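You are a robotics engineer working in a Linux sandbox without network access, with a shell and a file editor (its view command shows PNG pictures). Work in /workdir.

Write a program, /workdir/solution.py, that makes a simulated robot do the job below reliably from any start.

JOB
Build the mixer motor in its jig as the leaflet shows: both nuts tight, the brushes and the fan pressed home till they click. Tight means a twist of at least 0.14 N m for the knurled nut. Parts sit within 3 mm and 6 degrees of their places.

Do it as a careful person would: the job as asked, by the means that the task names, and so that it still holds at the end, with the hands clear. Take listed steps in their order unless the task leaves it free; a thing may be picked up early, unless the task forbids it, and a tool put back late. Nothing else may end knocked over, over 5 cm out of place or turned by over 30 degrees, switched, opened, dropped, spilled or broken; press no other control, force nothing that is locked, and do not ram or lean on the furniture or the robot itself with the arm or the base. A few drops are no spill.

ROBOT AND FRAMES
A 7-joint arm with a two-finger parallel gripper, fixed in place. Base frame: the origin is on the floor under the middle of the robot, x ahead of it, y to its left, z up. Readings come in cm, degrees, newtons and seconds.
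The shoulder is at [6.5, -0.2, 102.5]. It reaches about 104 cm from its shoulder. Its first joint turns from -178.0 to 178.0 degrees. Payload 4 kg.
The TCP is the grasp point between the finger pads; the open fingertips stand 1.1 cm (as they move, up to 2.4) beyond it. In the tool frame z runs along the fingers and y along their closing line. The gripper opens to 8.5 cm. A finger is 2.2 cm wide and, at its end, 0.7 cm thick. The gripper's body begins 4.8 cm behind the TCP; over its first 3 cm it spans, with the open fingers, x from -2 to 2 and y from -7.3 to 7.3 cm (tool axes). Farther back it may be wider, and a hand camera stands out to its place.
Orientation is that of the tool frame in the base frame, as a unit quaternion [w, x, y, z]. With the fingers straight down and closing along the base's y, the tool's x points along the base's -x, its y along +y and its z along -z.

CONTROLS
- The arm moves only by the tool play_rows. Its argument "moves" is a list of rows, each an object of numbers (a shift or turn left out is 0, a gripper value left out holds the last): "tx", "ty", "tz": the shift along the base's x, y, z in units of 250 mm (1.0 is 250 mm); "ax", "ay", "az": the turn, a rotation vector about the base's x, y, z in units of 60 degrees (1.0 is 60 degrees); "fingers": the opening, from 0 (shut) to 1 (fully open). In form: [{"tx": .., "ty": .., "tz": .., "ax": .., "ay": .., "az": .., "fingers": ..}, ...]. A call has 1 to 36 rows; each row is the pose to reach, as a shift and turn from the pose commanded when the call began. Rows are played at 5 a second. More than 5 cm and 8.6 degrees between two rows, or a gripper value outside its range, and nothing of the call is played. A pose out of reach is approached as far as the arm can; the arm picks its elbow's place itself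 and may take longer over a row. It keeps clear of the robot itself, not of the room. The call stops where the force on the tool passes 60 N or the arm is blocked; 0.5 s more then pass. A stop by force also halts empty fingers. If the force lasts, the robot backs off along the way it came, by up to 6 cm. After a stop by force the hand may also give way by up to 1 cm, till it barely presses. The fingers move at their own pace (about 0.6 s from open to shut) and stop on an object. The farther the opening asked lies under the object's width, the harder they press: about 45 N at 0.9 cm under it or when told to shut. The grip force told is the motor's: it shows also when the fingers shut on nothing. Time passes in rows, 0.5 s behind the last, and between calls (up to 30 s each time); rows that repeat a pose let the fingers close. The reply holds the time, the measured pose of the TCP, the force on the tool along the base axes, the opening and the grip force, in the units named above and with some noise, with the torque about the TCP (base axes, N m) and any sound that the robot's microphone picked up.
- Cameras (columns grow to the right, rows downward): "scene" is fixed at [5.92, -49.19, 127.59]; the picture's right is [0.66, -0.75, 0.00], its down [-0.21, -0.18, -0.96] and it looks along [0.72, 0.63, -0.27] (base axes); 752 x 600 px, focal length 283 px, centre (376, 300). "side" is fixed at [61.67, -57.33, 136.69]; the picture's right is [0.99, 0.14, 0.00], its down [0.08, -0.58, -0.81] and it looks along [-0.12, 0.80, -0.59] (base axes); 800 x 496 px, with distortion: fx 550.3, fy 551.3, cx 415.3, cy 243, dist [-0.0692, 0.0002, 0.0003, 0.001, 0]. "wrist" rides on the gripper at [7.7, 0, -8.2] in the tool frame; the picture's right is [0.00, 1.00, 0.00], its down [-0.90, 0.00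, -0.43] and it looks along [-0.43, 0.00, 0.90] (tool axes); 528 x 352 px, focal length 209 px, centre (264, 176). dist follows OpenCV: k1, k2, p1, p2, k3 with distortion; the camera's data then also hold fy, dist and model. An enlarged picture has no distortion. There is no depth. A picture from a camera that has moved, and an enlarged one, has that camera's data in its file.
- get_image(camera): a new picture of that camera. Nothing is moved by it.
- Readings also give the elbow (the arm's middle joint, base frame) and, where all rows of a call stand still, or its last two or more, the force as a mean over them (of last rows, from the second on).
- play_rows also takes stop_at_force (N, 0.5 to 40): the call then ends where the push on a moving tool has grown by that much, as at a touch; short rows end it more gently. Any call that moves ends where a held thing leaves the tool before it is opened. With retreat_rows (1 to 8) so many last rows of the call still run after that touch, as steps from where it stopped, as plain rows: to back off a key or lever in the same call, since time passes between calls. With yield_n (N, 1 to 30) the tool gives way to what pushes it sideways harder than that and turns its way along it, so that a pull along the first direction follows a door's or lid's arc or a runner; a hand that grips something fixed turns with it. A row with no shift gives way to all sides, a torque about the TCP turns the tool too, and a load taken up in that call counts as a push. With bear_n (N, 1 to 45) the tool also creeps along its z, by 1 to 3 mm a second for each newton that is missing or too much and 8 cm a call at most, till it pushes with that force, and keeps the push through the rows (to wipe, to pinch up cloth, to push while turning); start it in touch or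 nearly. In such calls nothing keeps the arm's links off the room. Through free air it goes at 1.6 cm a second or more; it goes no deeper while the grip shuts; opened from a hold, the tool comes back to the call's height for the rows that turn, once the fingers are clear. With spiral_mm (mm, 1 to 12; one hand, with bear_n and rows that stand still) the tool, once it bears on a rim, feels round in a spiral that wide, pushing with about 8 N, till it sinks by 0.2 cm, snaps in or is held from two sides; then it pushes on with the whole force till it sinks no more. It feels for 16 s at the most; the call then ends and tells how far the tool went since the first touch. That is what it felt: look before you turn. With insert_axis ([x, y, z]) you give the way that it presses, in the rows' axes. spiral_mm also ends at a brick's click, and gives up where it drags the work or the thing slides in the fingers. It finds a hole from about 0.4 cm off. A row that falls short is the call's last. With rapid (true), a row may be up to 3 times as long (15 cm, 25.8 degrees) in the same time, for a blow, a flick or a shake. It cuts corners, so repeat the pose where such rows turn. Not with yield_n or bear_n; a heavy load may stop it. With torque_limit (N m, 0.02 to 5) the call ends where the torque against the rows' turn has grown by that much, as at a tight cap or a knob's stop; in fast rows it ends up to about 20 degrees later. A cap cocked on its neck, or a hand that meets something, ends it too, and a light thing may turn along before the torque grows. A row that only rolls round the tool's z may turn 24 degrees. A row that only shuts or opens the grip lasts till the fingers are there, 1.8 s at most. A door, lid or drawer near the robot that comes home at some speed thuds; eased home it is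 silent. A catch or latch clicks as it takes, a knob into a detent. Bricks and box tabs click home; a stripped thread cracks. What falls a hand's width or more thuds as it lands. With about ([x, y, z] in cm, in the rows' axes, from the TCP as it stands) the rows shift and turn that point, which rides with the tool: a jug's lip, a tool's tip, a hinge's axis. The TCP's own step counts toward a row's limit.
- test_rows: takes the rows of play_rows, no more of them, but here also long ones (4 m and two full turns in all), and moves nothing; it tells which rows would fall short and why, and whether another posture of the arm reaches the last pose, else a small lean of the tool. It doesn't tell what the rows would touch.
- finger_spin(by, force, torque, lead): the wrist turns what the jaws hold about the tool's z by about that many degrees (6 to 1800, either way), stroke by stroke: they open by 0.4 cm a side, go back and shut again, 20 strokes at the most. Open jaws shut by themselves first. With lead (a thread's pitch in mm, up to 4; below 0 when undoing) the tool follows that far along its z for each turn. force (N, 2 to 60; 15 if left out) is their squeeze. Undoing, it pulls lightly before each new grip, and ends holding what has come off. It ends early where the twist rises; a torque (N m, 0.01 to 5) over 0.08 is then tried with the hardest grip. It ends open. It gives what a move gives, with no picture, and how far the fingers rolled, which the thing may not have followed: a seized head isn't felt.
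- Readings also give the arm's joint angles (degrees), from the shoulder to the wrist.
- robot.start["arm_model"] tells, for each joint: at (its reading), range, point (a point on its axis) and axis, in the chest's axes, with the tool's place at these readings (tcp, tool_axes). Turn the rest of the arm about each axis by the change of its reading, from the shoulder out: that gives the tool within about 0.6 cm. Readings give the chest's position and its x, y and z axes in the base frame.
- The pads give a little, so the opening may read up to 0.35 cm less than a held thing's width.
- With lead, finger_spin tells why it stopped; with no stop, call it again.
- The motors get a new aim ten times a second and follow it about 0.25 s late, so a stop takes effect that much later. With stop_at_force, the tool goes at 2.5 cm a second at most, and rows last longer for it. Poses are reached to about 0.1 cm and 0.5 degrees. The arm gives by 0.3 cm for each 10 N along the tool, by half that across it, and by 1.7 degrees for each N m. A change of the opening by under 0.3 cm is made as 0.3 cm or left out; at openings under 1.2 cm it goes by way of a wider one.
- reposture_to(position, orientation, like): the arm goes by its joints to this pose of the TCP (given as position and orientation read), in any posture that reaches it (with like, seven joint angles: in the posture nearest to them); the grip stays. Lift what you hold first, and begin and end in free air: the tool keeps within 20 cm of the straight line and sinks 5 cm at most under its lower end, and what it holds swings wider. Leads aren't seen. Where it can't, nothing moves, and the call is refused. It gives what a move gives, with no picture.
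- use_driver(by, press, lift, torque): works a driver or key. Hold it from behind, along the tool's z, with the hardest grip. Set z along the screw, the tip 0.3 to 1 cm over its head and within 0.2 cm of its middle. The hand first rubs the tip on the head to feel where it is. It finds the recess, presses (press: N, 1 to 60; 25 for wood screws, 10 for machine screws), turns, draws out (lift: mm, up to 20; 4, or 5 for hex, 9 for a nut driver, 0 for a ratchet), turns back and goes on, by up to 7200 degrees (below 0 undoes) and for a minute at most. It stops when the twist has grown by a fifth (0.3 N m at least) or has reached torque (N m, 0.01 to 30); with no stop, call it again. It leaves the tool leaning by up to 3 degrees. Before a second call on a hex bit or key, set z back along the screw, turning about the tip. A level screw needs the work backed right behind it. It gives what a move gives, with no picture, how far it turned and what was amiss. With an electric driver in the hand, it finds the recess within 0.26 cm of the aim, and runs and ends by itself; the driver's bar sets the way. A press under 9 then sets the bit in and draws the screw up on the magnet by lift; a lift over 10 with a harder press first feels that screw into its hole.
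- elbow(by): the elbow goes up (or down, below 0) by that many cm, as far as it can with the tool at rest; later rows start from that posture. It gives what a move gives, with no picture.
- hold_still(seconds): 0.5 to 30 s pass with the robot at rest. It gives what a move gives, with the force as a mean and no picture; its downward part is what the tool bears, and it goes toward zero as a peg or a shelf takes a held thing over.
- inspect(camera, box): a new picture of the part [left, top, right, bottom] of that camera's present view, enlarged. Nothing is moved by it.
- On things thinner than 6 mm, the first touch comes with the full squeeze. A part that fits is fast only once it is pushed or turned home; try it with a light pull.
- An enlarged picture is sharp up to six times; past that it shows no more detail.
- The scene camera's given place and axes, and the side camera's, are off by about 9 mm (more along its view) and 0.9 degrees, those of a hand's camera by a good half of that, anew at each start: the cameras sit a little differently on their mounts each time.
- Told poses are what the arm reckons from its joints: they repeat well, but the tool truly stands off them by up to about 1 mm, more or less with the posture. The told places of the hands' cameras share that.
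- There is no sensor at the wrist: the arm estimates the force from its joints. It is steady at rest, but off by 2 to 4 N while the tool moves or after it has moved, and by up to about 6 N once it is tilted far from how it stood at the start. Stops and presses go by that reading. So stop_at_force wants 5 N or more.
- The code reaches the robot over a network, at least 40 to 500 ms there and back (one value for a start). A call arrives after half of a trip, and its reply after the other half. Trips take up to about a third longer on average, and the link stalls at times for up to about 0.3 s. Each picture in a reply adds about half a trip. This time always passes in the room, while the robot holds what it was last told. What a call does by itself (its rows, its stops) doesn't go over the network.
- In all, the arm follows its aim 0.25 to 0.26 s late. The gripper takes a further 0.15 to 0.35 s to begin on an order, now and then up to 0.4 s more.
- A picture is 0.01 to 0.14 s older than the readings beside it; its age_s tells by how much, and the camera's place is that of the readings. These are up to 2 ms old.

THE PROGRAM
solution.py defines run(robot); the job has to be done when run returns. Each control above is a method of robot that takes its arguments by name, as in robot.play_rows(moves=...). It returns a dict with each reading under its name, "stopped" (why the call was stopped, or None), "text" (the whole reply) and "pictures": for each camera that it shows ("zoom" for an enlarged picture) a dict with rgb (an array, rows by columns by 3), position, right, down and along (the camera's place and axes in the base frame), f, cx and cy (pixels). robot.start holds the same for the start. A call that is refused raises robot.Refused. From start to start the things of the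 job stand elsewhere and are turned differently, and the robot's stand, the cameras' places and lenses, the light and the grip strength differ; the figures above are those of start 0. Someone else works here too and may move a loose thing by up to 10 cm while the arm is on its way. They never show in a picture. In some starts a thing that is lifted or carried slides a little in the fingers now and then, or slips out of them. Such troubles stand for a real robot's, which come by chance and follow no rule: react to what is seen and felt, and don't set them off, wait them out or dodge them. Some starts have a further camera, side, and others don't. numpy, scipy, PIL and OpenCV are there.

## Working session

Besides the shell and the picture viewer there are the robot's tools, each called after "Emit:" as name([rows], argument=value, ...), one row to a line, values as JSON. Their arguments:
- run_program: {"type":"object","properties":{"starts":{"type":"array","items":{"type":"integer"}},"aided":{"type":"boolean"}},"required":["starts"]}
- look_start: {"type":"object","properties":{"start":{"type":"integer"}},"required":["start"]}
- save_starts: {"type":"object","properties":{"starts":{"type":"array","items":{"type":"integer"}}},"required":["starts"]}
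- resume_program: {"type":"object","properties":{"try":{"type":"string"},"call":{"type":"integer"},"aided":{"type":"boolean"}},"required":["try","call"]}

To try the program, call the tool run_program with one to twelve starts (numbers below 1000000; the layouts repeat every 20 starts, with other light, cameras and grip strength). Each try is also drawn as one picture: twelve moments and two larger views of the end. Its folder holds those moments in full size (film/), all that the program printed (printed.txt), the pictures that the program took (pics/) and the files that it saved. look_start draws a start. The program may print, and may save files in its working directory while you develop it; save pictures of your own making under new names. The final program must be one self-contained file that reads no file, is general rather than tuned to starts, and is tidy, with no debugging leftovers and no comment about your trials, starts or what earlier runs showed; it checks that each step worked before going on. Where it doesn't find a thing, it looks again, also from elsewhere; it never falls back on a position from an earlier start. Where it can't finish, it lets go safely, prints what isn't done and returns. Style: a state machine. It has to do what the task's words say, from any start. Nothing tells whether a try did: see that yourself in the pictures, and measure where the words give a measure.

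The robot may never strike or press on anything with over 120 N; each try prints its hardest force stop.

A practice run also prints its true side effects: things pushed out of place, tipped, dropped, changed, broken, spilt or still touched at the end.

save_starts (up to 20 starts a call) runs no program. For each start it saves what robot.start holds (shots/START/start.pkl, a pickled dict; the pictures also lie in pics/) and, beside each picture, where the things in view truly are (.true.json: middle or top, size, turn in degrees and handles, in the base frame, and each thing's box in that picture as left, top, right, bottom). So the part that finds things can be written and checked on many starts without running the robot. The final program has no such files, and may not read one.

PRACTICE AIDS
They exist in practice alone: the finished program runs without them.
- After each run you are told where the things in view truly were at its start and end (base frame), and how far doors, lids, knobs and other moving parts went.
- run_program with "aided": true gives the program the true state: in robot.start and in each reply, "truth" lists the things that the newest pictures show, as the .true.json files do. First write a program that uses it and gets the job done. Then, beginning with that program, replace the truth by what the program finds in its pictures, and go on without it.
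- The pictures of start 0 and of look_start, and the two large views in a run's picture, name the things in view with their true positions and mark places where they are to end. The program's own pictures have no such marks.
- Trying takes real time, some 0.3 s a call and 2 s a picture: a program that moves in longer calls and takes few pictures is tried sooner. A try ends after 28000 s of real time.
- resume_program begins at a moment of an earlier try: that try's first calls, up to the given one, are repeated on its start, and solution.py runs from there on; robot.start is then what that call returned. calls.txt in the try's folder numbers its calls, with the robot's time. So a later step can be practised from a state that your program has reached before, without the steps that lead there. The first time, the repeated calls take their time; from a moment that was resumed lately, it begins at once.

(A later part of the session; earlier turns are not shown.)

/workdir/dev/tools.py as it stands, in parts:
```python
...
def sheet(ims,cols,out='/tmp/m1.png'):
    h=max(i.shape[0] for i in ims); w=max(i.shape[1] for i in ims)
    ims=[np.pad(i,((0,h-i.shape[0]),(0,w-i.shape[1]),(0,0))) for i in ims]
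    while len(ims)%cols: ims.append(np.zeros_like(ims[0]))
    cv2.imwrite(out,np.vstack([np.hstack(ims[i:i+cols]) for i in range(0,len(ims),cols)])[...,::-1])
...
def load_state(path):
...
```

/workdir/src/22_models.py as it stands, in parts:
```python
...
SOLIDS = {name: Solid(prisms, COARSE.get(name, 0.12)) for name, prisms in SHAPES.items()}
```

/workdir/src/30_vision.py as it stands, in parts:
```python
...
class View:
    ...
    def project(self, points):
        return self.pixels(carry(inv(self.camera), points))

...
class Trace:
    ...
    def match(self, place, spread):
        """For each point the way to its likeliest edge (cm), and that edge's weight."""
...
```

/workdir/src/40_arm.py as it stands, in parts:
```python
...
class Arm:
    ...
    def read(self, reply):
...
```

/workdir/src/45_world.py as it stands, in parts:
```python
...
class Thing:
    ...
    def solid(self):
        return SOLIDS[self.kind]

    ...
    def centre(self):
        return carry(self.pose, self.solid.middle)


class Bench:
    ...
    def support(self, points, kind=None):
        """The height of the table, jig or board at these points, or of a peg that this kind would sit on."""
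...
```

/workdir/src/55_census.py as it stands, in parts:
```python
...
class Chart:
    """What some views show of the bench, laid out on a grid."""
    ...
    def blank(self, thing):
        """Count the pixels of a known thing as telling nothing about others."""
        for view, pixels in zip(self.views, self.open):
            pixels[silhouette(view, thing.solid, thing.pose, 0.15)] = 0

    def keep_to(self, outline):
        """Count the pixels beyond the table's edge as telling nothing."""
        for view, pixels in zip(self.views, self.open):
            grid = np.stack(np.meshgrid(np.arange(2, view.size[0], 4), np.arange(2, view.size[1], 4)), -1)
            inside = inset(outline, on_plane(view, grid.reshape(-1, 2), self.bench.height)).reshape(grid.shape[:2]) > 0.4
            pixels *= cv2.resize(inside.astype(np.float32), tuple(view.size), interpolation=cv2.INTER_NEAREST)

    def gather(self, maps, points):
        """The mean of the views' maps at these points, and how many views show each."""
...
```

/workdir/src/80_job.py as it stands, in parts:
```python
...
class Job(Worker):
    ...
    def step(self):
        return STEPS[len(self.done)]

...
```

View /tmp/m1.png

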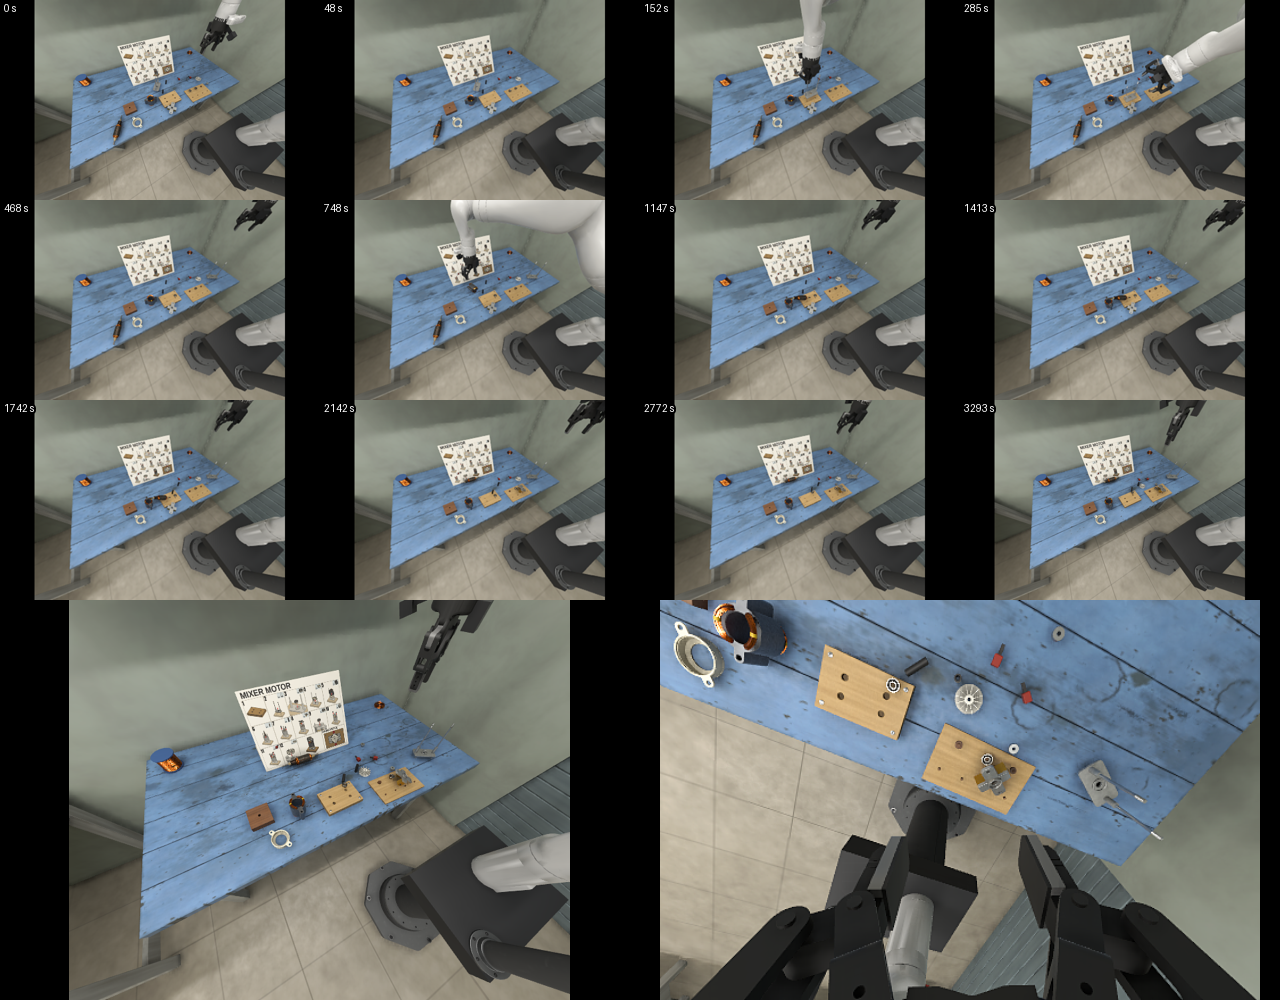

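```bash
cd /workdir && python - <<'E'
from PIL import Image
W=Image.new('RGB',(1800,800))
for i,s in enumerate((221,223,228,231,236)):
    im=Image.open(f'runs/055_start{s}/film.png').crop((660,600,1260,1000)); W.paste(im,((i%3)*600,(i//3)*400))
W.save('/tmp/m1.png')
E
for s in 221 228 236; do ./lg 055 $s 175 330 "in hand\|HEARD\|hand fit\|== " 150 | head -14; echo; done;  ./lg 055 231 356 400 "in hand\|hand fit\|== " 250
```

```text
[175] RESULT lower bracket ok troubles 1 searches 2 
[181] located bearing share 0.62 at [47.79 29.14 73.8] moved [-0.03 0.12 -0.] rot [0. 0. -4.95] TRUE [47.8, 29.2, 73.7] tilt 0 flat=True
[181] grasp kind=nut staging=True pitch=50 hold=[-0.23 -0.29 2.38] polar=[36.64 55.85 74.83 13.02 -48.27 15.1]
[186] located nut share 0.58 at [51.1 33.67 72.85] moved [0.08 0.05 -0.4] rot [0. 0. 0.03] TRUE [51.1, 33.7, 72.8] tilt 0 flat=True
[186] grasp kind=nut staging=True pitch=0 hold=[0. 0. 2.65] polar=[36.73 56.3 74.7 0. 0. -0.]
[188] pre-grasp nut share 0.68 at [51.08 33.64 72.85] moved [-0.02 -0.03 -0.] rot [0.01 -0.02 0.] 
[191] closed width=1.99 want=1.90 force=[0. -1.1 0.4] err=[0.04 -0.03 -0.04]
[194] set down back=False at=[66.14 15.01 74.67] polar=[14.01 62.01 74.67 0.09 0.25 -7.31]
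[208] located bearing share 0.44 at [47.77 29.15 73.8] moved [-0.02 0.01 0.] rot [-0. -0. 0.02] TRUE [47.8, 29.2, 73.7] tilt 0 flat=True
[208] TROUBLE in plan: there is no way to grasp the bearing 
[213] located bearing share 0.49 at [47.81 29.14 73.8] moved [0.04 -0.02 -0.] rot [-0. 0. 5.98] TRUE [47.8, 29.2, 73.7] tilt 0 flat=True
[213] TROUBLE in plan: there is no way to grasp the bearing 
[270] stock bear0.4 missing []
[275] located bearing share 0.54 at [47.83 29.15 73.8] moved [0.01 0.13 -0.2] rot [0. 0. 0.4] TRUE [47.8, 29.2, 73.7] tilt 0 flat=True

[177] located bearing share 0.48 at [54.25 25.17 73.72] moved [-0.08 -0.04 -0.] rot [0. -0. -0.57] TRUE [54.2, 25.2, 73.7] tilt 0 flat=True
[177] grasp kind=brush staging=True pitch=0 hold=[-0.85 0. 3.06] polar=[20.39 64.7 74.63 0. 0. 25.02]
[182] located brush share 0.46 at [67.14 23.1 72.67] moved [-0.11 -0.04 0.4] rot [0. -0. -0.67] TRUE [67.1, 23.1, 72.7] tilt 90 flat=True
[182] grasp kind=brush staging=True pitch=0 hold=[-0.85 0. 2.66] polar=[20.4 64.58 74.63 -0. -0. 24.35]
[184] pre-grasp brush share 0.59 at [67.13 23.15 72.67] moved [-0.01 0.06 -0.] rot [-0. -0. 0.18] 
[186] closed width=1.40 want=1.40 force=[1.7 0.1 -1.3] err=[-0.01 0.03 -0.01]
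[189] set down back=False at=[70.53 9.21 74.6] polar=[8.13 65.18 74.6 -0.22 0.14 -8.19]
[203] located bearing share 0.49 at [54.24 25.18 73.72] moved [-0.01 0.01 -0.] rot [-0. 0. 0.1] TRUE [54.2, 25.2, 73.7] tilt 0 flat=True
[203] TROUBLE in plan: there is no way to grasp the bearing 
[208] located bearing share 0.52 at [54.27 25.13 73.72] moved [0.03 -0.04 -0.] rot [-0. 0. 1.06] TRUE [54.2, 25.2, 73.7] tilt 0 flat=True
[208] TROUBLE in plan: there is no way to grasp the bearing 
[265] stock bear0.1 missing []
[270] located bearing share 0.54 at [54.27 25.15 73.72] moved [-0.06 -0.06 -0.] rot [0. -0. -3.2] TRUE [54.2, 25.2, 73.7] tilt 0 flat=True
[270] TROUBLE in plan: there is no way to grasp the bearing 

[180] stock lowe1.4 missing []
[185] located lower bracket share 0.54 at [38.89 46.31 82.11] moved [-0.02 0.02 1.36] rot [0.02 0.01 0.16] TRUE [38.9, 46.2, 82.1] tilt 0 flat=True
[185] grasp kind=lower bracket staging=False pitch=0 hold=[-3.9 0. 16.13] polar=[50.71 56.16 89.89 0.02 -0. -7.49]
[187] pre-grasp lower bracket share 0.68 at [38.85 46.26 82.11] moved [-0.04 -0.05 -0.01] rot [0.03 -0.06 0.13] 
[191] closed width=0.55 want=0.58 force=[2.2 -1.9 1.6] err=[-0.05 -0.04 -0.03]
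[197] RESULT lower bracket ok troubles 1 searches 2 
[203] located bearing share 0.66 at [50.03 35.27 73.7] moved [-0.1 -0.02 -0.] rot [0. 0. 3.53] TRUE [50.0, 35.2, 73.7] tilt 0 flat=True
[203] grasp kind=brush staging=True pitch=0 hold=[-0.85 0. 3.06] polar=[39.66 61.95 74.61 0. 0. 1.17]
[208] located brush share 0.50 at [54.2 40. 72.66] moved [-0.13 -0.09 0.4] rot [0. 0. -0.43] TRUE [54.2, 39.9, 72.7] tilt 90 flat=True
[208] grasp kind=brush staging=True pitch=0 hold=[-0.85 0. 2.66] polar=[39.68 61.79 74.61 0. -0. 0.72]
[210] pre-grasp brush share 0.60 at [54.13 39.99 72.65] moved [-0.07 -0.01 -0.] rot [0. 0. 0.33] 
[212] closed width=1.41 want=1.40 force=[1.1 0.5 2.2] err=[0.03 0.03 0.07]
[215] set down back=False at=[29.59 58.67 74.78] polar=[68.09 63.23 74.78 0.56 0.91 -7.75]
[229] located bearing share 0.64 at [50.04 35.27 73.71] moved [0.01 0. 0.] rot [0. -0. -5.95] TRUE [50.0, 35.2, 73.7] tilt 0 flat=True

[356] RESULT air baffle ok troubles 1 searches 2 
[362] located field coil share 0.43 at [19.67 47.1 75.61] moved [0.06 0.02 0.2] rot [-0. 0. 1.03] TRUE [19.7, 47.1, 75.6] tilt 0 flat=True
[362] grasp kind=field coil staging=False pitch=0 hold=[0. 0. 5.7] polar=[73.82 49.04 77.71 -0. 0. 65.86]
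[364] pre-grasp field coil share 0.47 at [19.62 47.18 75.61] moved [-0.06 0.08 0.] rot [-0.01 0.28 -0.35] 
[366] closed width=5.51 want=5.50 force=[-0.1 0.4 0.1] err=[-0.05 0.02 0.03]
[370] HEARD ['heard: thud']
[370] DROP field coil [19.63 47.17 86.22]
[371] HEARD ['heard: thud']
[371] LIES [([19.7, 47.1, 75.6], 0), ([19.7, 47.1, 79.6], 0), ([19.7, 47.1, 84.1], 0), ([-25.8, 30.6, 19.2], 163), ([-120.7, 59.2, 2.8], 90)]
[371] TROUBLE in bring: dropped 
```

View /tmp/m1.png

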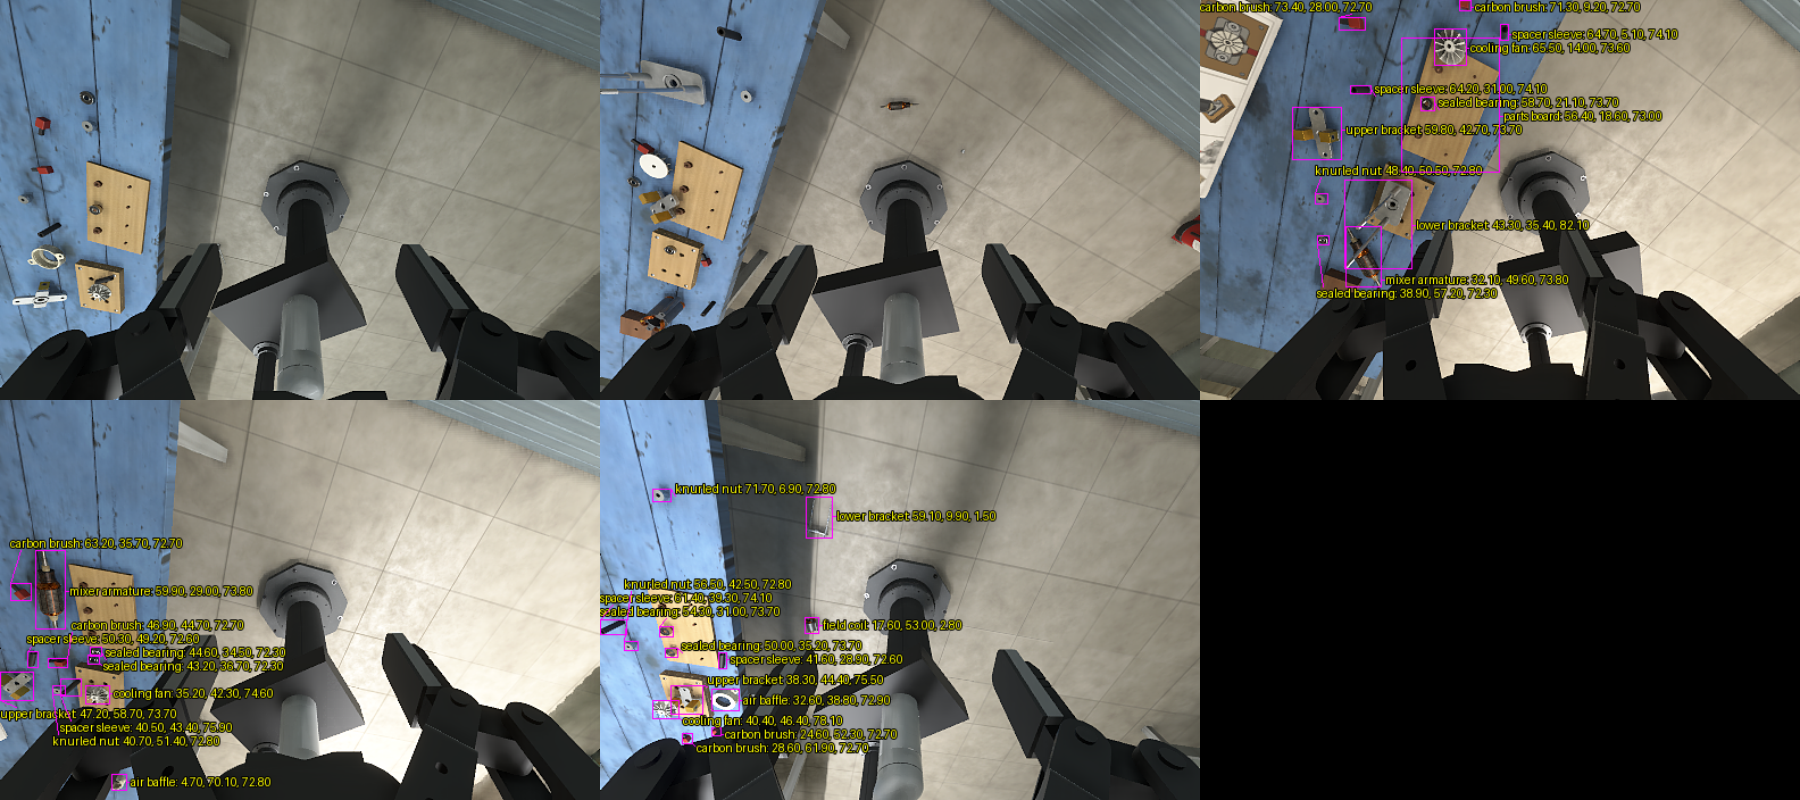

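```bash
cd /workdir && cat dev/sub.py && cat > dev/t_novel.py <<'E'
exec(open('/workdir/dev/tools.py').read())
import re,time
def drop_cases(run='055'):
    out=[]
    for d in sorted(glob.glob(f'/workdir/runs/{run}_start*')):
        L=open(d+'/log.txt').read().split('\n'); first=None
        for l in L:
            m=re.match(r'\[(\d+)\] (DROP|== take_stock|RESULT) (.*)',l)
            if not m: continue
            if m[2]=='DROP': first='wait'; drop=m[3]
            elif m[2]=='== take_stock' and first=='wait': first=int(m[1])
            elif m[2]=='RESULT':
                if isinstance(first,int): out.append((glob.glob(f'{d}/s{first:04d}_*_take_stock.pkl')[0],drop,m[3]))
                first=None
    return out
def topdown(chart,level=0.0):
    ch=[chart.gather([v.rgb[...,c].astype(np.float32) for v in chart.views],chart.points+level*Z)[0] for c in range(3)]
    return np.dstack(ch).clip(0,255).astype(np.uint8)
if __name__=='__main__':
    for i,c in enumerate(drop_cases()):
        if 'searches 2 ' not in c[2]: print(i,c[0][14:],c[1],'|',c[2][:60])
E
python dev/t_novel.py
```

```text
def sub(f,*pairs):
    s=open(f).read()
    for a,b in pairs:
        assert a in s,(f,a)
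        s=s.replace(a,b)
    open(f,'w').write(s)
3 055_start220/s0576_4_take_stock.pkl armature [49.19 24.73 98.49] | armature FAIL troubles 2 searches 9 no armature is to be fou
6 055_start220/s1217_7_take_stock.pkl upper bracket [47.66 25.43 90.6 ] | upper bracket FAIL troubles 4 searches 9 no upper bracket is
7 055_start220/s1733_8_take_stock.pkl bearing [49.93 23.68 92.01] | upper bearing ok troubles 3 searches 4 
15 055_start221/s0782_3_take_stock.pkl field coil [17.08 48.96 97.17] | field coil FAIL troubles 3 searches 9 no field coil is to be
17 055_start221/s1365_5_take_stock.pkl sleeve [32.86 42.05 99.08] | sleeve ok troubles 3 searches 3 
18 055_start221/s1631_6_take_stock.pkl sleeve [37.98 39.45 97.5 ] | sleeve ok troubles 2 searches 3 
24 055_start221/s3184_13_take_stock.pkl fan [35.28 42.32 98.87] | fan FAIL troubles 3 searches 9 no fan is to be found
25 055_start223/s0235_0_take_stock.pkl lower bracket [25.6  55.8  92.17] | lower bracket ok troubles 2 searches 3 
28 055_start223/s0532_3_take_stock.pkl field coil [41.89 63.39 84.58] | field coil ok troubles 2 searches 3 
29 055_start223/s0751_4_take_stock.pkl armature [54.85 17.6  93.41] | armature FAIL troubles 3 searches 9 no armature is to be fou
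32 055_start223/s1450_7_take_stock.pkl upper bracket [43.74 50.29 84.26] | upper bracket FAIL troubles 5 searches 9 no upper bracket is
34 055_start223/s2049_9_take_stock.pkl nut [25.17 49.85 81.26] | nut ok troubles 7 searches 8 
35 055_start223/s3298_11_take_stock.pkl brush [30.67 44.13 87.71] | brush ok troubles 9 searches 6 
36 055_start223/s4148_13_take_stock.pkl fan [53.74 40.41 86.18] | fan FAIL troubles 7 searches 9 no fan is to be found
38 055_start228/s0684_2_take_stock.pkl air baffle [42.25 35.4  96.12] | air baffle FAIL troubles 2 searches 9 no air baffle is to be
39 055_start228/s1165_3_take_stock.pkl field coil [38.62 57.34 97.17] | field coil FAIL troubles 9 searches 9 no field coil is to be
41 055_start228/s1911_5_take_stock.pkl sleeve [60.28 34.06 91.96] | sleeve ok troubles 2 searches 3 
42 055_start228/s2496_6_take_stock.pkl sleeve [65.09 29.55 83.46] | sleeve ok troubles 9 searches 9 
43 055_start228/s2606_7_take_stock.pkl upper bracket [58.55 44.5  89.85] | upper bracket FAIL troubles 4 searches 9 no upper bracket is
45 055_start228/s4044_10_take_stock.pkl nut [42.97 29.09 95.36] | nut FAIL troubles 13 searches 4 the fingers missed the nut
52 055_start231/s0429_3_take_stock.pkl field coil [19.63 47.17 86.22] | field coil FAIL troubles 1 searches 9 no field coil is to be
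56 055_start231/s1219_7_take_stock.pkl upper bracket [38.09 60.39 94.41] | upper bracket FAIL troubles 5 searches 9 no upper bracket is
59 055_start231/s1902_10_take_stock.pkl nut [43.1  41.68 91.77] | nut ok troubles 3 searches 4 
62 055_start231/s2325_13_take_stock.pkl fan [35.14 42.3  98.87] | fan FAIL troubles 5 searches 9 no fan is to be found
64 055_start236/s0700_2_take_stock.pkl air baffle [39.2  45.31 94.57] | air baffle FAIL troubles 3 searches 9 no air baffle is to be
65 055_start236/s1183_3_take_stock.pkl field coil [30.32 47.48 99.44] | field coil FAIL troubles 3 searches 9 no field coil is to be
67 055_start236/s1754_5_take_stock.pkl sleeve [39.89 40.18 96.  ] | sleeve ok troubles 8 searches 6 
68 055_start236/s2779_7_take_stock.pkl upper bracket [38.74 45.83 97.3 ] | upper bracket FAIL troubles 2 searches 9 no upper bracket is
73 055_start236/s4460_13_take_stock.pkl fan [40.21 46.28 98.79] | fan FAIL troubles 5 searches 10 no fan is to be found
```

```bash
cd /workdir && cat > /tmp/t1.py <<'E'
__name__='x'
exec(open('/workdir/dev/t_novel.py').read())
C=drop_cases(); ims=[]
for i in map(int,sys.argv[1:]):
    job=load_state(C[i][0]); bench=job.bench; t0=time.time()
    chart=Chart(bench,job.views,job.jig.centre,62); chart.keep_to(bench.outline)
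    for t in bench.things:
        if t.kind not in ('jig','board'): chart.blank(t)
    kind=job.step.kind; solid=SOLIDS[kind]
    floor=chart.points.copy(); floor[...,2]=bench.support(chart.points)
    maps=[]
    for h in (0.8,2.0,3.5,5):
        (now,n),(bef,m)=(c.gather(c.ground,floor+h*Z) for c in (chart,job.first_chart))
        ch=(np.where(m>0.5,bef,0.6)-now)*np.minimum(n/1.5,1)
        maps.append(cv2.GaussianBlur(ch.astype(np.float32),(0,0),min(solid.size,5)/4/chart.cell))
    nov=np.max(maps,0)
    pk=np.argwhere((nov>0.2)&(nov==maximum_filter(nov,15))); pk=sorted(pk,key=lambda p:-nov[tuple(p)])[:5]
    print(i,kind,[(chart.points[a,b,:2].round(0).tolist(),round(float(nov[a,b]),2),int(np.argmax(maps,0)[a,b])) for a,b in pk],round(time.time()-t0))
    a=topdown(chart,1.0)[75:235,75:235]; b=np.dstack([(nov.clip(0,1)*255).astype(np.uint8)]*3)[75:235,75:235]
    im=cv2.resize(np.hstack([a,b]),None,fx=1.9,fy=1.9); cv2.putText(im,f'{i} {kind}',(5,15),0,0.5,(255,255,0)); ims.append(im)
sheet(ims,3)
E
python /tmp/t1.py 3 6 24 32 36 39 43 56 62 64 68 73
```

```text
3 armature [([51.0, 30.0], 0.83, 0), ([50.0, 20.0], 0.35, 0)] 1
6 upper bracket [([45.0, -2.0], 0.95, 0), ([73.0, 29.0], 0.74, 3), ([50.0, 20.0], 0.35, 0)] 1
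24 fan [([9.0, 57.0], 0.98, 0), ([14.0, 55.0], 0.96, 1), ([68.0, 9.0], 0.5, 0), ([14.0, 69.0], 0.39, 2), ([37.0, 36.0], 0.32, 0)] 1
32 upper bracket [([47.0, 41.0], 0.79, 1)] 1
36 fan [([56.0, 37.0], 0.96, 1), ([49.0, 41.0], 0.87, 1), ([33.0, 43.0], 0.55, 0)] 1
39 field coil [([22.0, 65.0], 0.92, 3), ([46.0, 37.0], 0.42, 0), ([58.0, 21.0], 0.24, 2), ([54.0, 25.0], 0.21, 2)] 1
43 upper bracket [([12.0, 73.0], 0.95, 3), ([61.0, 42.0], 0.72, 0), ([46.0, 37.0], 0.42, 0), ([58.0, 21.0], 0.24, 2), ([54.0, 25.0], 0.21, 2)] 1
56 upper bracket [([48.0, 59.0], 0.87, 0), ([60.0, 31.0], 0.42, 3)] 1
62 fan [([35.0, 42.0], 0.98, 0), ([47.0, 58.0], 0.93, 1), ([61.0, 32.0], 0.56, 0), ([51.0, 49.0], 0.27, 1), ([32.0, 51.0], 0.24, 2)] 1
64 air baffle [([33.0, 36.0], 0.55, 0), ([50.0, 35.0], 0.28, 2), ([71.0, 16.0], 0.23, 0)] 1
68 upper bracket [([33.0, 36.0], 0.55, 0), ([50.0, 35.0], 0.28, 2), ([42.0, 29.0], 0.28, 2), ([38.0, 43.0], 0.27, 3), ([72.0, 64.0], 0.21, 0)] 1
73 fan [([33.0, 36.0], 0.72, 0), ([41.0, 47.0], 0.66, 3), ([42.0, 29.0], 0.42, 0), ([50.0, 35.0], 0.4, 2), ([36.0, 44.0], 0.38, 2)] 1
```

View /tmp/m1.png

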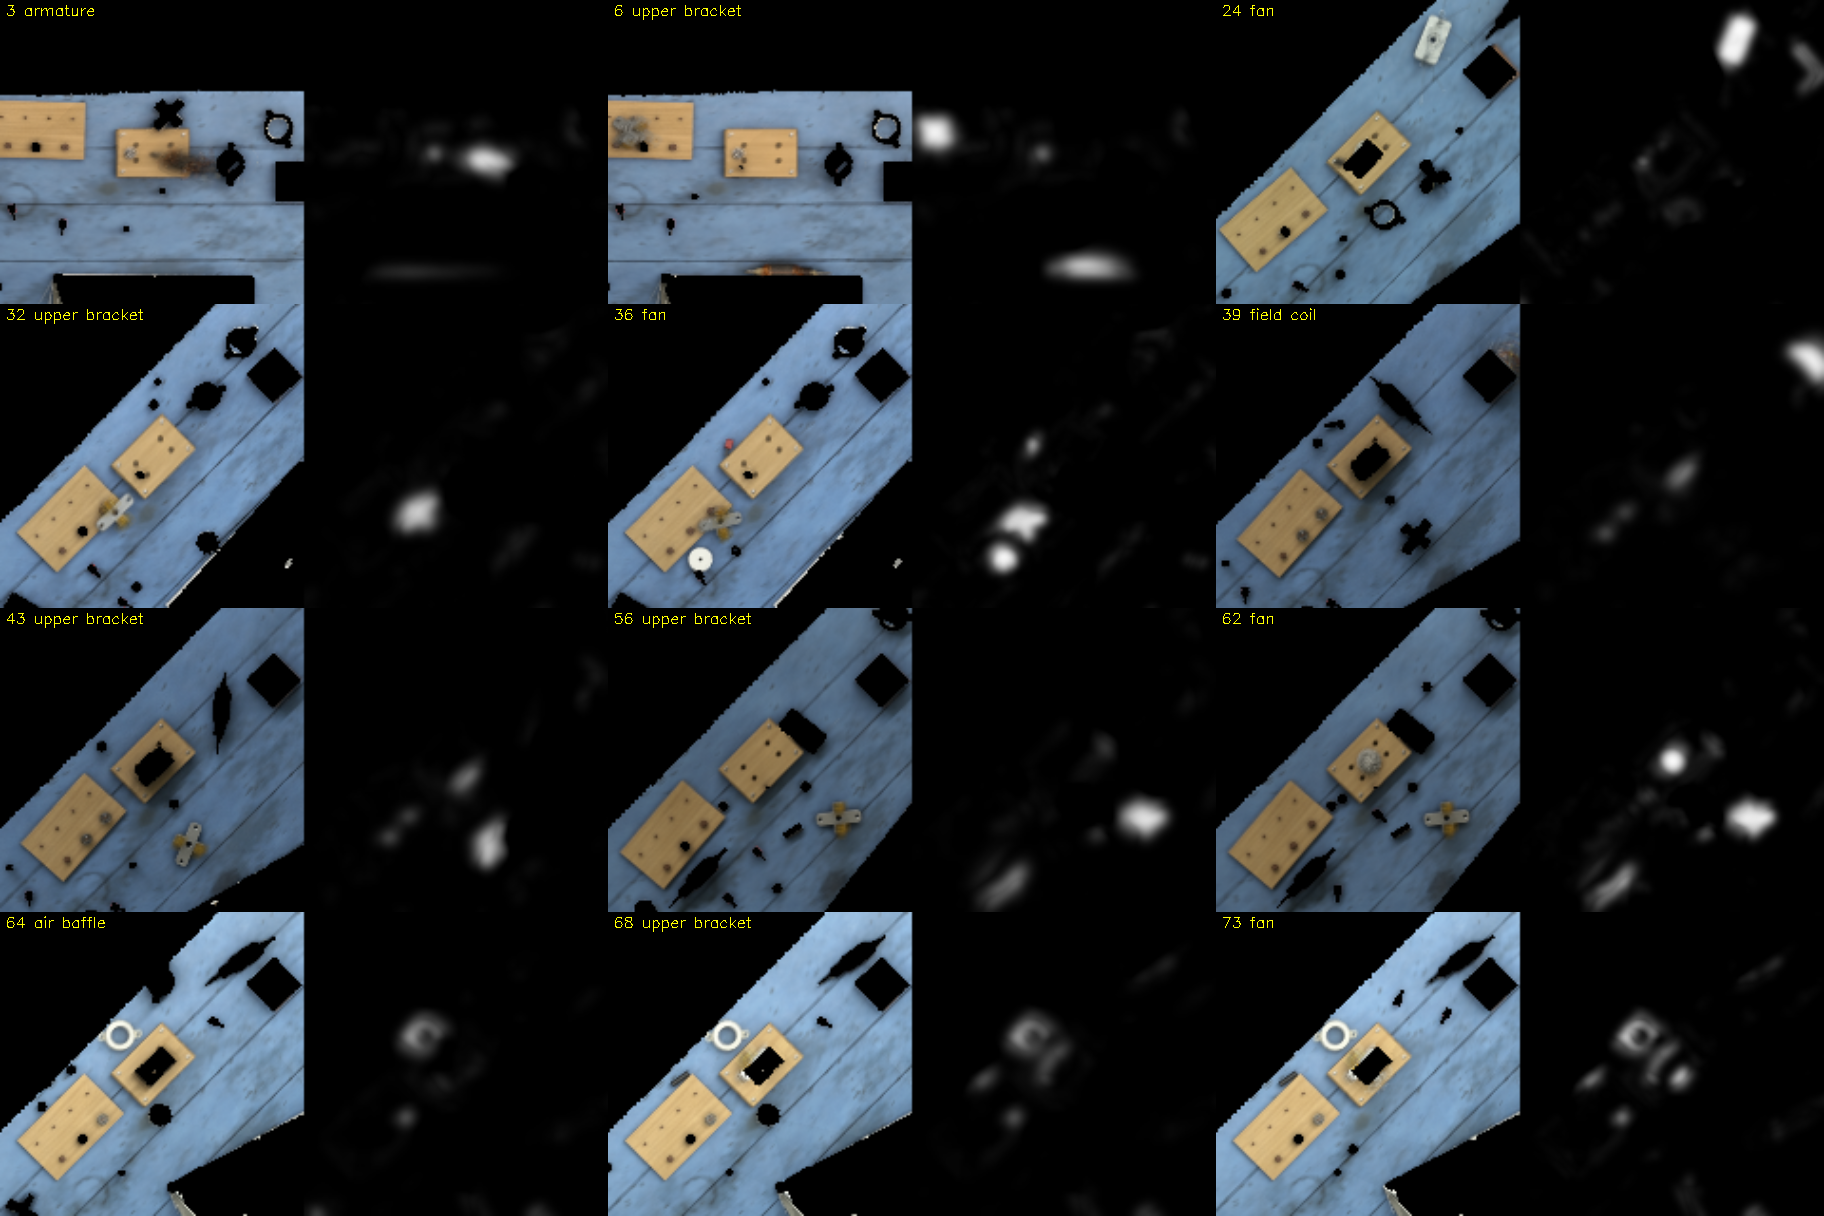

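```bash
cd /workdir && grep -h "MOVED" runs/055_start221/log.txt | cut -c1-170 | head -20;  grep -h "MOVED lower" runs/055_start2{36,31,23,28}/log.txt | cut -c1-170 | head -20; cat > /tmp/t2.py <<'E'
__name__='x'
exec(open('/workdir/dev/t_novel.py').read())
job=load_state(drop_cases()[24][0])
vs=sorted(job.views,key=lambda v:np.linalg.norm(v.project(np.array([10,57,73.]))-v.size/2))[:2]+sorted(job.views,key=lambda v:np.linalg.norm(v.project(job.jig.centre)-v.size/2))[:1]
sheet([v.rgb for v in vs],3)
print([(t.kind,t.centre.round(1)) for t in job.bench.things])
E
python /tmp/t2.py
```

```text
[2429] MOVED lower bracket [21.5, 49.1, 81.7] 16 from (38.5, 46.3, 82.2) tcp [25.06, 52.58, 79.71]
[2430] MOVED lower bracket [21.6, 49.1, 81.1] 15 from (21.5, 49.1, 81.7) tcp [25.09, 52.56, 79.14]
[2436] MOVED lower bracket [22.4, 51.1, 80.3] 0 from (21.6, 49.0, 81.1) tcp [25.35, 53.71, 83.49]
[2440] MOVED lower bracket [20.2, 38.5, 35.6] 34 from (22.4, 51.1, 80.3) tcp [24.87, 47.57, 84.95]
[2441] MOVED lower bracket [40.5, 35.8, 10.8] 133 from (20.2, 38.5, 35.6) tcp None
[2442] MOVED lower bracket [59.1, 9.9, 1.5] 99 from (40.5, 35.8, 10.8) tcp [22.02, 48.24, 84.63]
[180] MOVED lower bracket [27.4, 55.3, 81.1] 14 from (29.2, 54.8, 82.2) tcp [25.49, 55.81, 95.15]
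[('jig', array([35.2, 42.2, 73. ])), ('leaflet', array([66. , 64.3, 85.2])), ('board', array([49.2, 22.2, 73.1])), ('block', array([18.2, 67.6, 73.3])), ('nut', array([60.7, 36.2, 72.8])), ('lower bracket', array([36.6, 41. , 82.2])), ('bearing', array([51.8, 24.7, 73.8])), ('air baffle', array([48.3, 45.5, 72.9])), ('field coil', array([ -50. , -110. ,    3.6])), ('armature', array([ 4.8, 72.7, 73.8])), ('sleeve', array([30.5, 61.3, 74.2])), ('sleeve', array([53.2, 36.9, 74.1])), ('upper bracket', array([41. , 56. , 73.9])), ('bearing', array([ -50. , -210. ,    0.4])), ('nut', array([64.8, 12.3, 72.8])), ('brush', array([68.9, 20.5, 72.7])), ('brush', array([63.5, 28. , 72.8]))]
```

View /tmp/m1.png

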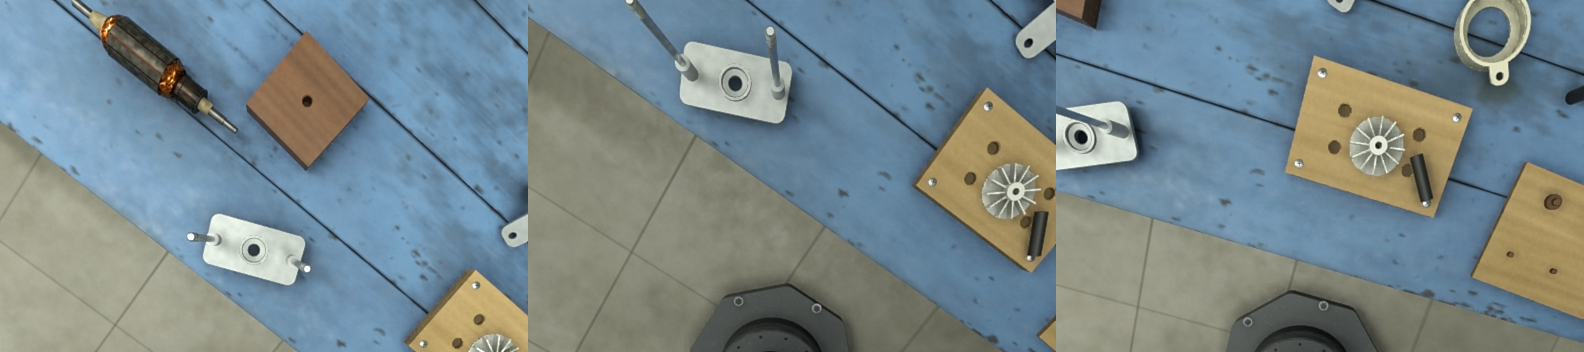

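```bash
cd /workdir && ./lg 055 236 2089 2445 "in hand\|HEARD\|hand fit\|== " 170 | head -50; ./lg 055 221 1365 1735 "in hand\|HEARD\|hand fit\|== " 170 | head -40
```

```text
[2089] RESULT sleeve ok troubles 8 searches 6 
[2097] located sleeve share 0.24 at [67.91 18.07 71.89] moved [0.26 -0.25 -1.01] rot [-0.55 0.43 3.72] TRUE [61.4, 39.3, 74.1] tilt 0 flat=False
[2097] TROUBLE in choose: the sleeve is not where it was seen 
[2154] stock slee10.7 missing []
[2161] located sleeve share 0.19 at [48.99 36.24 74.38] moved [-0.94 0.95 -0.08] rot [-86.14 44.32 116.24] TRUE [41.6, 28.9, 72.6] tilt 90 flat=False
[2161] TROUBLE in choose: the sleeve is not where it was seen 
[2216] stock slee25.3 missing []
[2223] located sleeve share 0.31 at [70.21 15.92 72.19] moved [-1.58 -0.34 -0.11] rot [6.54 9.72 58.21] TRUE [61.4, 39.3, 74.1] tilt 0 flat=False
[2223] TROUBLE in choose: the sleeve is not where it was seen 
[2278] stock slee0.1 missing []
[2283] located sleeve share 0.49 at [41.64 28.9 72.51] moved [0.01 -0.01 0.] rot [0.01 -0.01 3.57] TRUE [41.6, 28.9, 72.6] tilt 90 flat=True
[2283] TROUBLE in plan: there is no way to grasp the sleeve 
[2288] located sleeve share 0.46 at [41.58 28.9 72.51] moved [-0.06 -0. -0.] rot [0.03 -0.03 -0.04] TRUE [41.6, 28.9, 72.6] tilt 90 flat=True
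[2288] TROUBLE in plan: there is no way to grasp the sleeve 
[2343] stock slee38.3 missing []
[2351] located sleeve share 0.32 at [20.35 61.86 72.17] moved [1.35 -2.07 0.06] rot [1.27 12.11 12.27] TRUE [39.9, 40.2, 93.8] tilt 0 flat=False
[2351] TROUBLE in choose: the sleeve is not where it was seen 
[2412] stock slee14.1 missing []
[2419] located sleeve share 0.52 at [41.59 43.38 76.84] moved [-0.07 0.45 2.54] rot [47.81 -78.67 -36.15] TRUE [41.6, 28.9, 72.6] tilt 90 flat=False
[2419] grasp kind=sleeve staging=True pitch=-30 hold=[0.19 -0.06 4.34] polar=[50.45 56.21 79.09 26.11 14.88 -59.83]
[2422] pre-grasp sleeve share 0.69 at [41.65 43.44 76.84] moved [0.06 0.06 -0.01] rot [-0.04 0.02 0.] 
[2424] closed width=1.18 want=1.20 force=[3.1 -0.5 1.5] err=[-0.03 -0.03 0.05]
[2425] SLID kind=sleeve by=0.00 unsure=True
[2428] SLID kind=sleeve by=1.00 unsure=False
[2428] set down back=False at=[25.14 52.57 76.03] polar=[70. 55.94 76.03 -0.54 15.06 2.97]
[2429] MOVED lower bracket [21.5, 49.1, 81.7] 16 from (38.5, 46.3, 82.2) tcp [25.06, 52.58, 79.71]
[2430] MOVED lower bracket [21.6, 49.1, 81.1] 15 from (21.5, 49.1, 81.7) tcp [25.09, 52.56, 79.14]
[2431] SLID kind=sleeve by=0.00 unsure=True
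[2434] SLID kind=sleeve by=0.00 unsure=True
[2436] MOVED lower bracket [22.4, 51.1, 80.3] 0 from (21.6, 49.0, 81.1) tcp [25.35, 53.71, 83.49]
[2440] MOVED lower bracket [20.2, 38.5, 35.6] 34 from (22.4, 51.1, 80.3) tcp [24.87, 47.57, 84.95]
[2441] MOVED lower bracket [40.5, 35.8, 10.8] 133 from (20.2, 38.5, 35.6) tcp None
[2442] MOVED lower bracket [59.1, 9.9, 1.5] 99 from (40.5, 35.8, 10.8) tcp [22.02, 48.24, 84.63]
[2444] located sleeve share 0.20 at [26.8 51.74 74.11] moved [1.75 -0.86 -3.02] rot [-11.69 -9.97 -89.52] TRUE [39.9, 40.2, 93.8] tilt 0 flat=False
[2444] TROUBLE in choose: the sleeve is not where it was seen 
[1365] stock slee10.4 missing []
[1372] located sleeve share 0.81 at [32.95 41.98 77.76] moved [-0.07 -0.04 1.41] rot [-0.04 0.01 8.4] TRUE [33.0, 31.9, 74.1] tilt 0 flat=False
[1372] grasp kind=sleeve staging=True pitch=20 hold=[0.13 0.26 4.46] polar=[57.37 50.18 80.13 5.13 -19.29 14.93]
[1374] pre-grasp sleeve share 0.89 at [32.84 42.22 77.76] moved [-0.11 0.23 -0.] rot [0. 0.03 -0.] 
[1376] closed width=1.20 want=1.20 force=[-1. -0.2 0.] err=[0.02 0.03 -0.01]
[1377] SLID kind=sleeve by=0.00 unsure=True
[1380] SLID kind=sleeve by=1.72 unsure=True
[1380] set down back=True at=[32.94 42.52 80.12] polar=[57.62 50.35 80.12 4.91 -19.37 14.86]
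[1385] SLID kind=sleeve by=1.81 unsure=True
[1393] located sleeve share 0.37 at [32.84 42.42 75.95] moved [-0.3 -0.98 0.48] rot [15.85 -7.18 -12.89] TRUE [33.0, 31.9, 74.1] tilt 0 flat=True
[1393] grasp kind=sleeve staging=True pitch=-30 hold=[0.15 0.16 4.58] polar=[57.59 50.42 78.44 -7.73 -28.99 165.06]
[1396] pre-grasp sleeve share 0.43 at [32.77 42.37 75.95] moved [-0.07 -0.04 0.] rot [0. -0. -0.] 
[1400] closed width=1.20 want=1.20 force=[-0.2 0.6 1.] err=[0.03 0.01 0.]
[1401] SLID kind=sleeve by=0.00 unsure=True
[1404] SLID kind=sleeve by=1.82 unsure=True
[1404] set down back=True at=[32.96 42.53 78.44] polar=[57.61 50.37 78.44 -7.82 -28.94 164.74]
[1408] SLID kind=sleeve by=0.00 unsure=True
[1418] located sleeve share 0.38 at [34.95 43.97 77.46] moved [2.16 1.6 -0.33] rot [-1.57 8.35 -0.02] TRUE [33.0, 31.9, 74.1] tilt 0 flat=False
[1418] grasp kind=sleeve staging=True pitch=-10 hold=[0.76 0.73 4.12] polar=[56.06 53.84 79.34 8.73 14.71 -16.53]
[1420] pre-grasp sleeve share 0.20 at [34.98 44.04 77.46] moved [0.02 0.08 -0.] rot [0. 0.01 -0.] 
[1420] TROUBLE in pick: the sleeve is no longer there 
[1428] located sleeve share 0.56 at [34.97 43.97 76.81] moved [0.02 0.01 -0.64] rot [0.5 -7.57 -3.7] TRUE [33.0, 31.9, 74.1] tilt 0 flat=False
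[1428] grasp kind=sleeve staging=True pitch=-30 hold=[0.45 0.31 4.14] polar=[56.3 53.15 78.85 14.94 26.33 -29.76]
[1431] pre-grasp sleeve share 0.67 at [34.94 43.99 76.81] moved [-0.03 0.02 0.] rot [-0.03 -0.01 0.] 
[1436] closed width=1.20 want=1.20 force=[0.5 -2.3 0.8] err=[-0.04 -0.02 -0.09]
[1437] SLID kind=sleeve by=0.00 unsure=True
[1440] SLID kind=sleeve by=0.90 unsure=False
[1440] set down back=False at=[23.21 55.47 76.08] polar=[72.74 58.08 76.08 -45.41 6.04 82.4]
[1449] SLID kind=sleeve by=1.32 unsure=True
[1459] located sleeve share 0.33 at [24.34 54.92 75.05] moved [0.48 -0.36 -0.41] rot [-20.45 -2.43 -118.53] TRUE [33.0, 31.9, 74.1] tilt 0 flat=False
[1459] TROUBLE in choose: the sleeve is not where it was seen 
[1514] stock slee11.3 missing []
[1520] located sleeve share 0.71 at [28.86 42.51 74.41] moved [0.04 0.09 0.] rot [0. 0. 0.49] TRUE [33.0, 31.9, 74.1] tilt 0 flat=True
[1520] grasp kind=sleeve staging=True pitch=60 hold=[-2.24 -0. 4.5] polar=[62.59 45.99 76.65 -9.23 -28.54 162.07]
[1522] pre-grasp sleeve share 0.75 at [28.81 42.51 74.41] moved [-0.05 -0. 0.] rot [0.05 -0.05 0.] 
[1525] closed width=1.20 want=1.20 force=[-1.5 0.4 1.5] err=[-0.07 0.1 0.05]
[1528] set down back=False at=[29.56 59.26 76.56] polar=[68.3 63.78 76.56 -8.9 -59.46 -8.33]
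[1543] located sleeve share 0.74 at [30.49 61.31 74.15] moved [-0.19 0.19 -0.01] rot [0.47 -0.04 0.] TRUE [33.0, 31.9, 74.1] tilt 0 flat=True
[1543] grasp kind=sleeve staging=False pitch=0 hold=[0. 0. 4.29] polar=[68.21 66.03 76.34 -0. 0. 0.]
[1545] pre-grasp sleeve share 0.82 at [30.49 61.32 74.16] moved [0. 0.01 0.] rot [0.02 -0.01 0.] 
```

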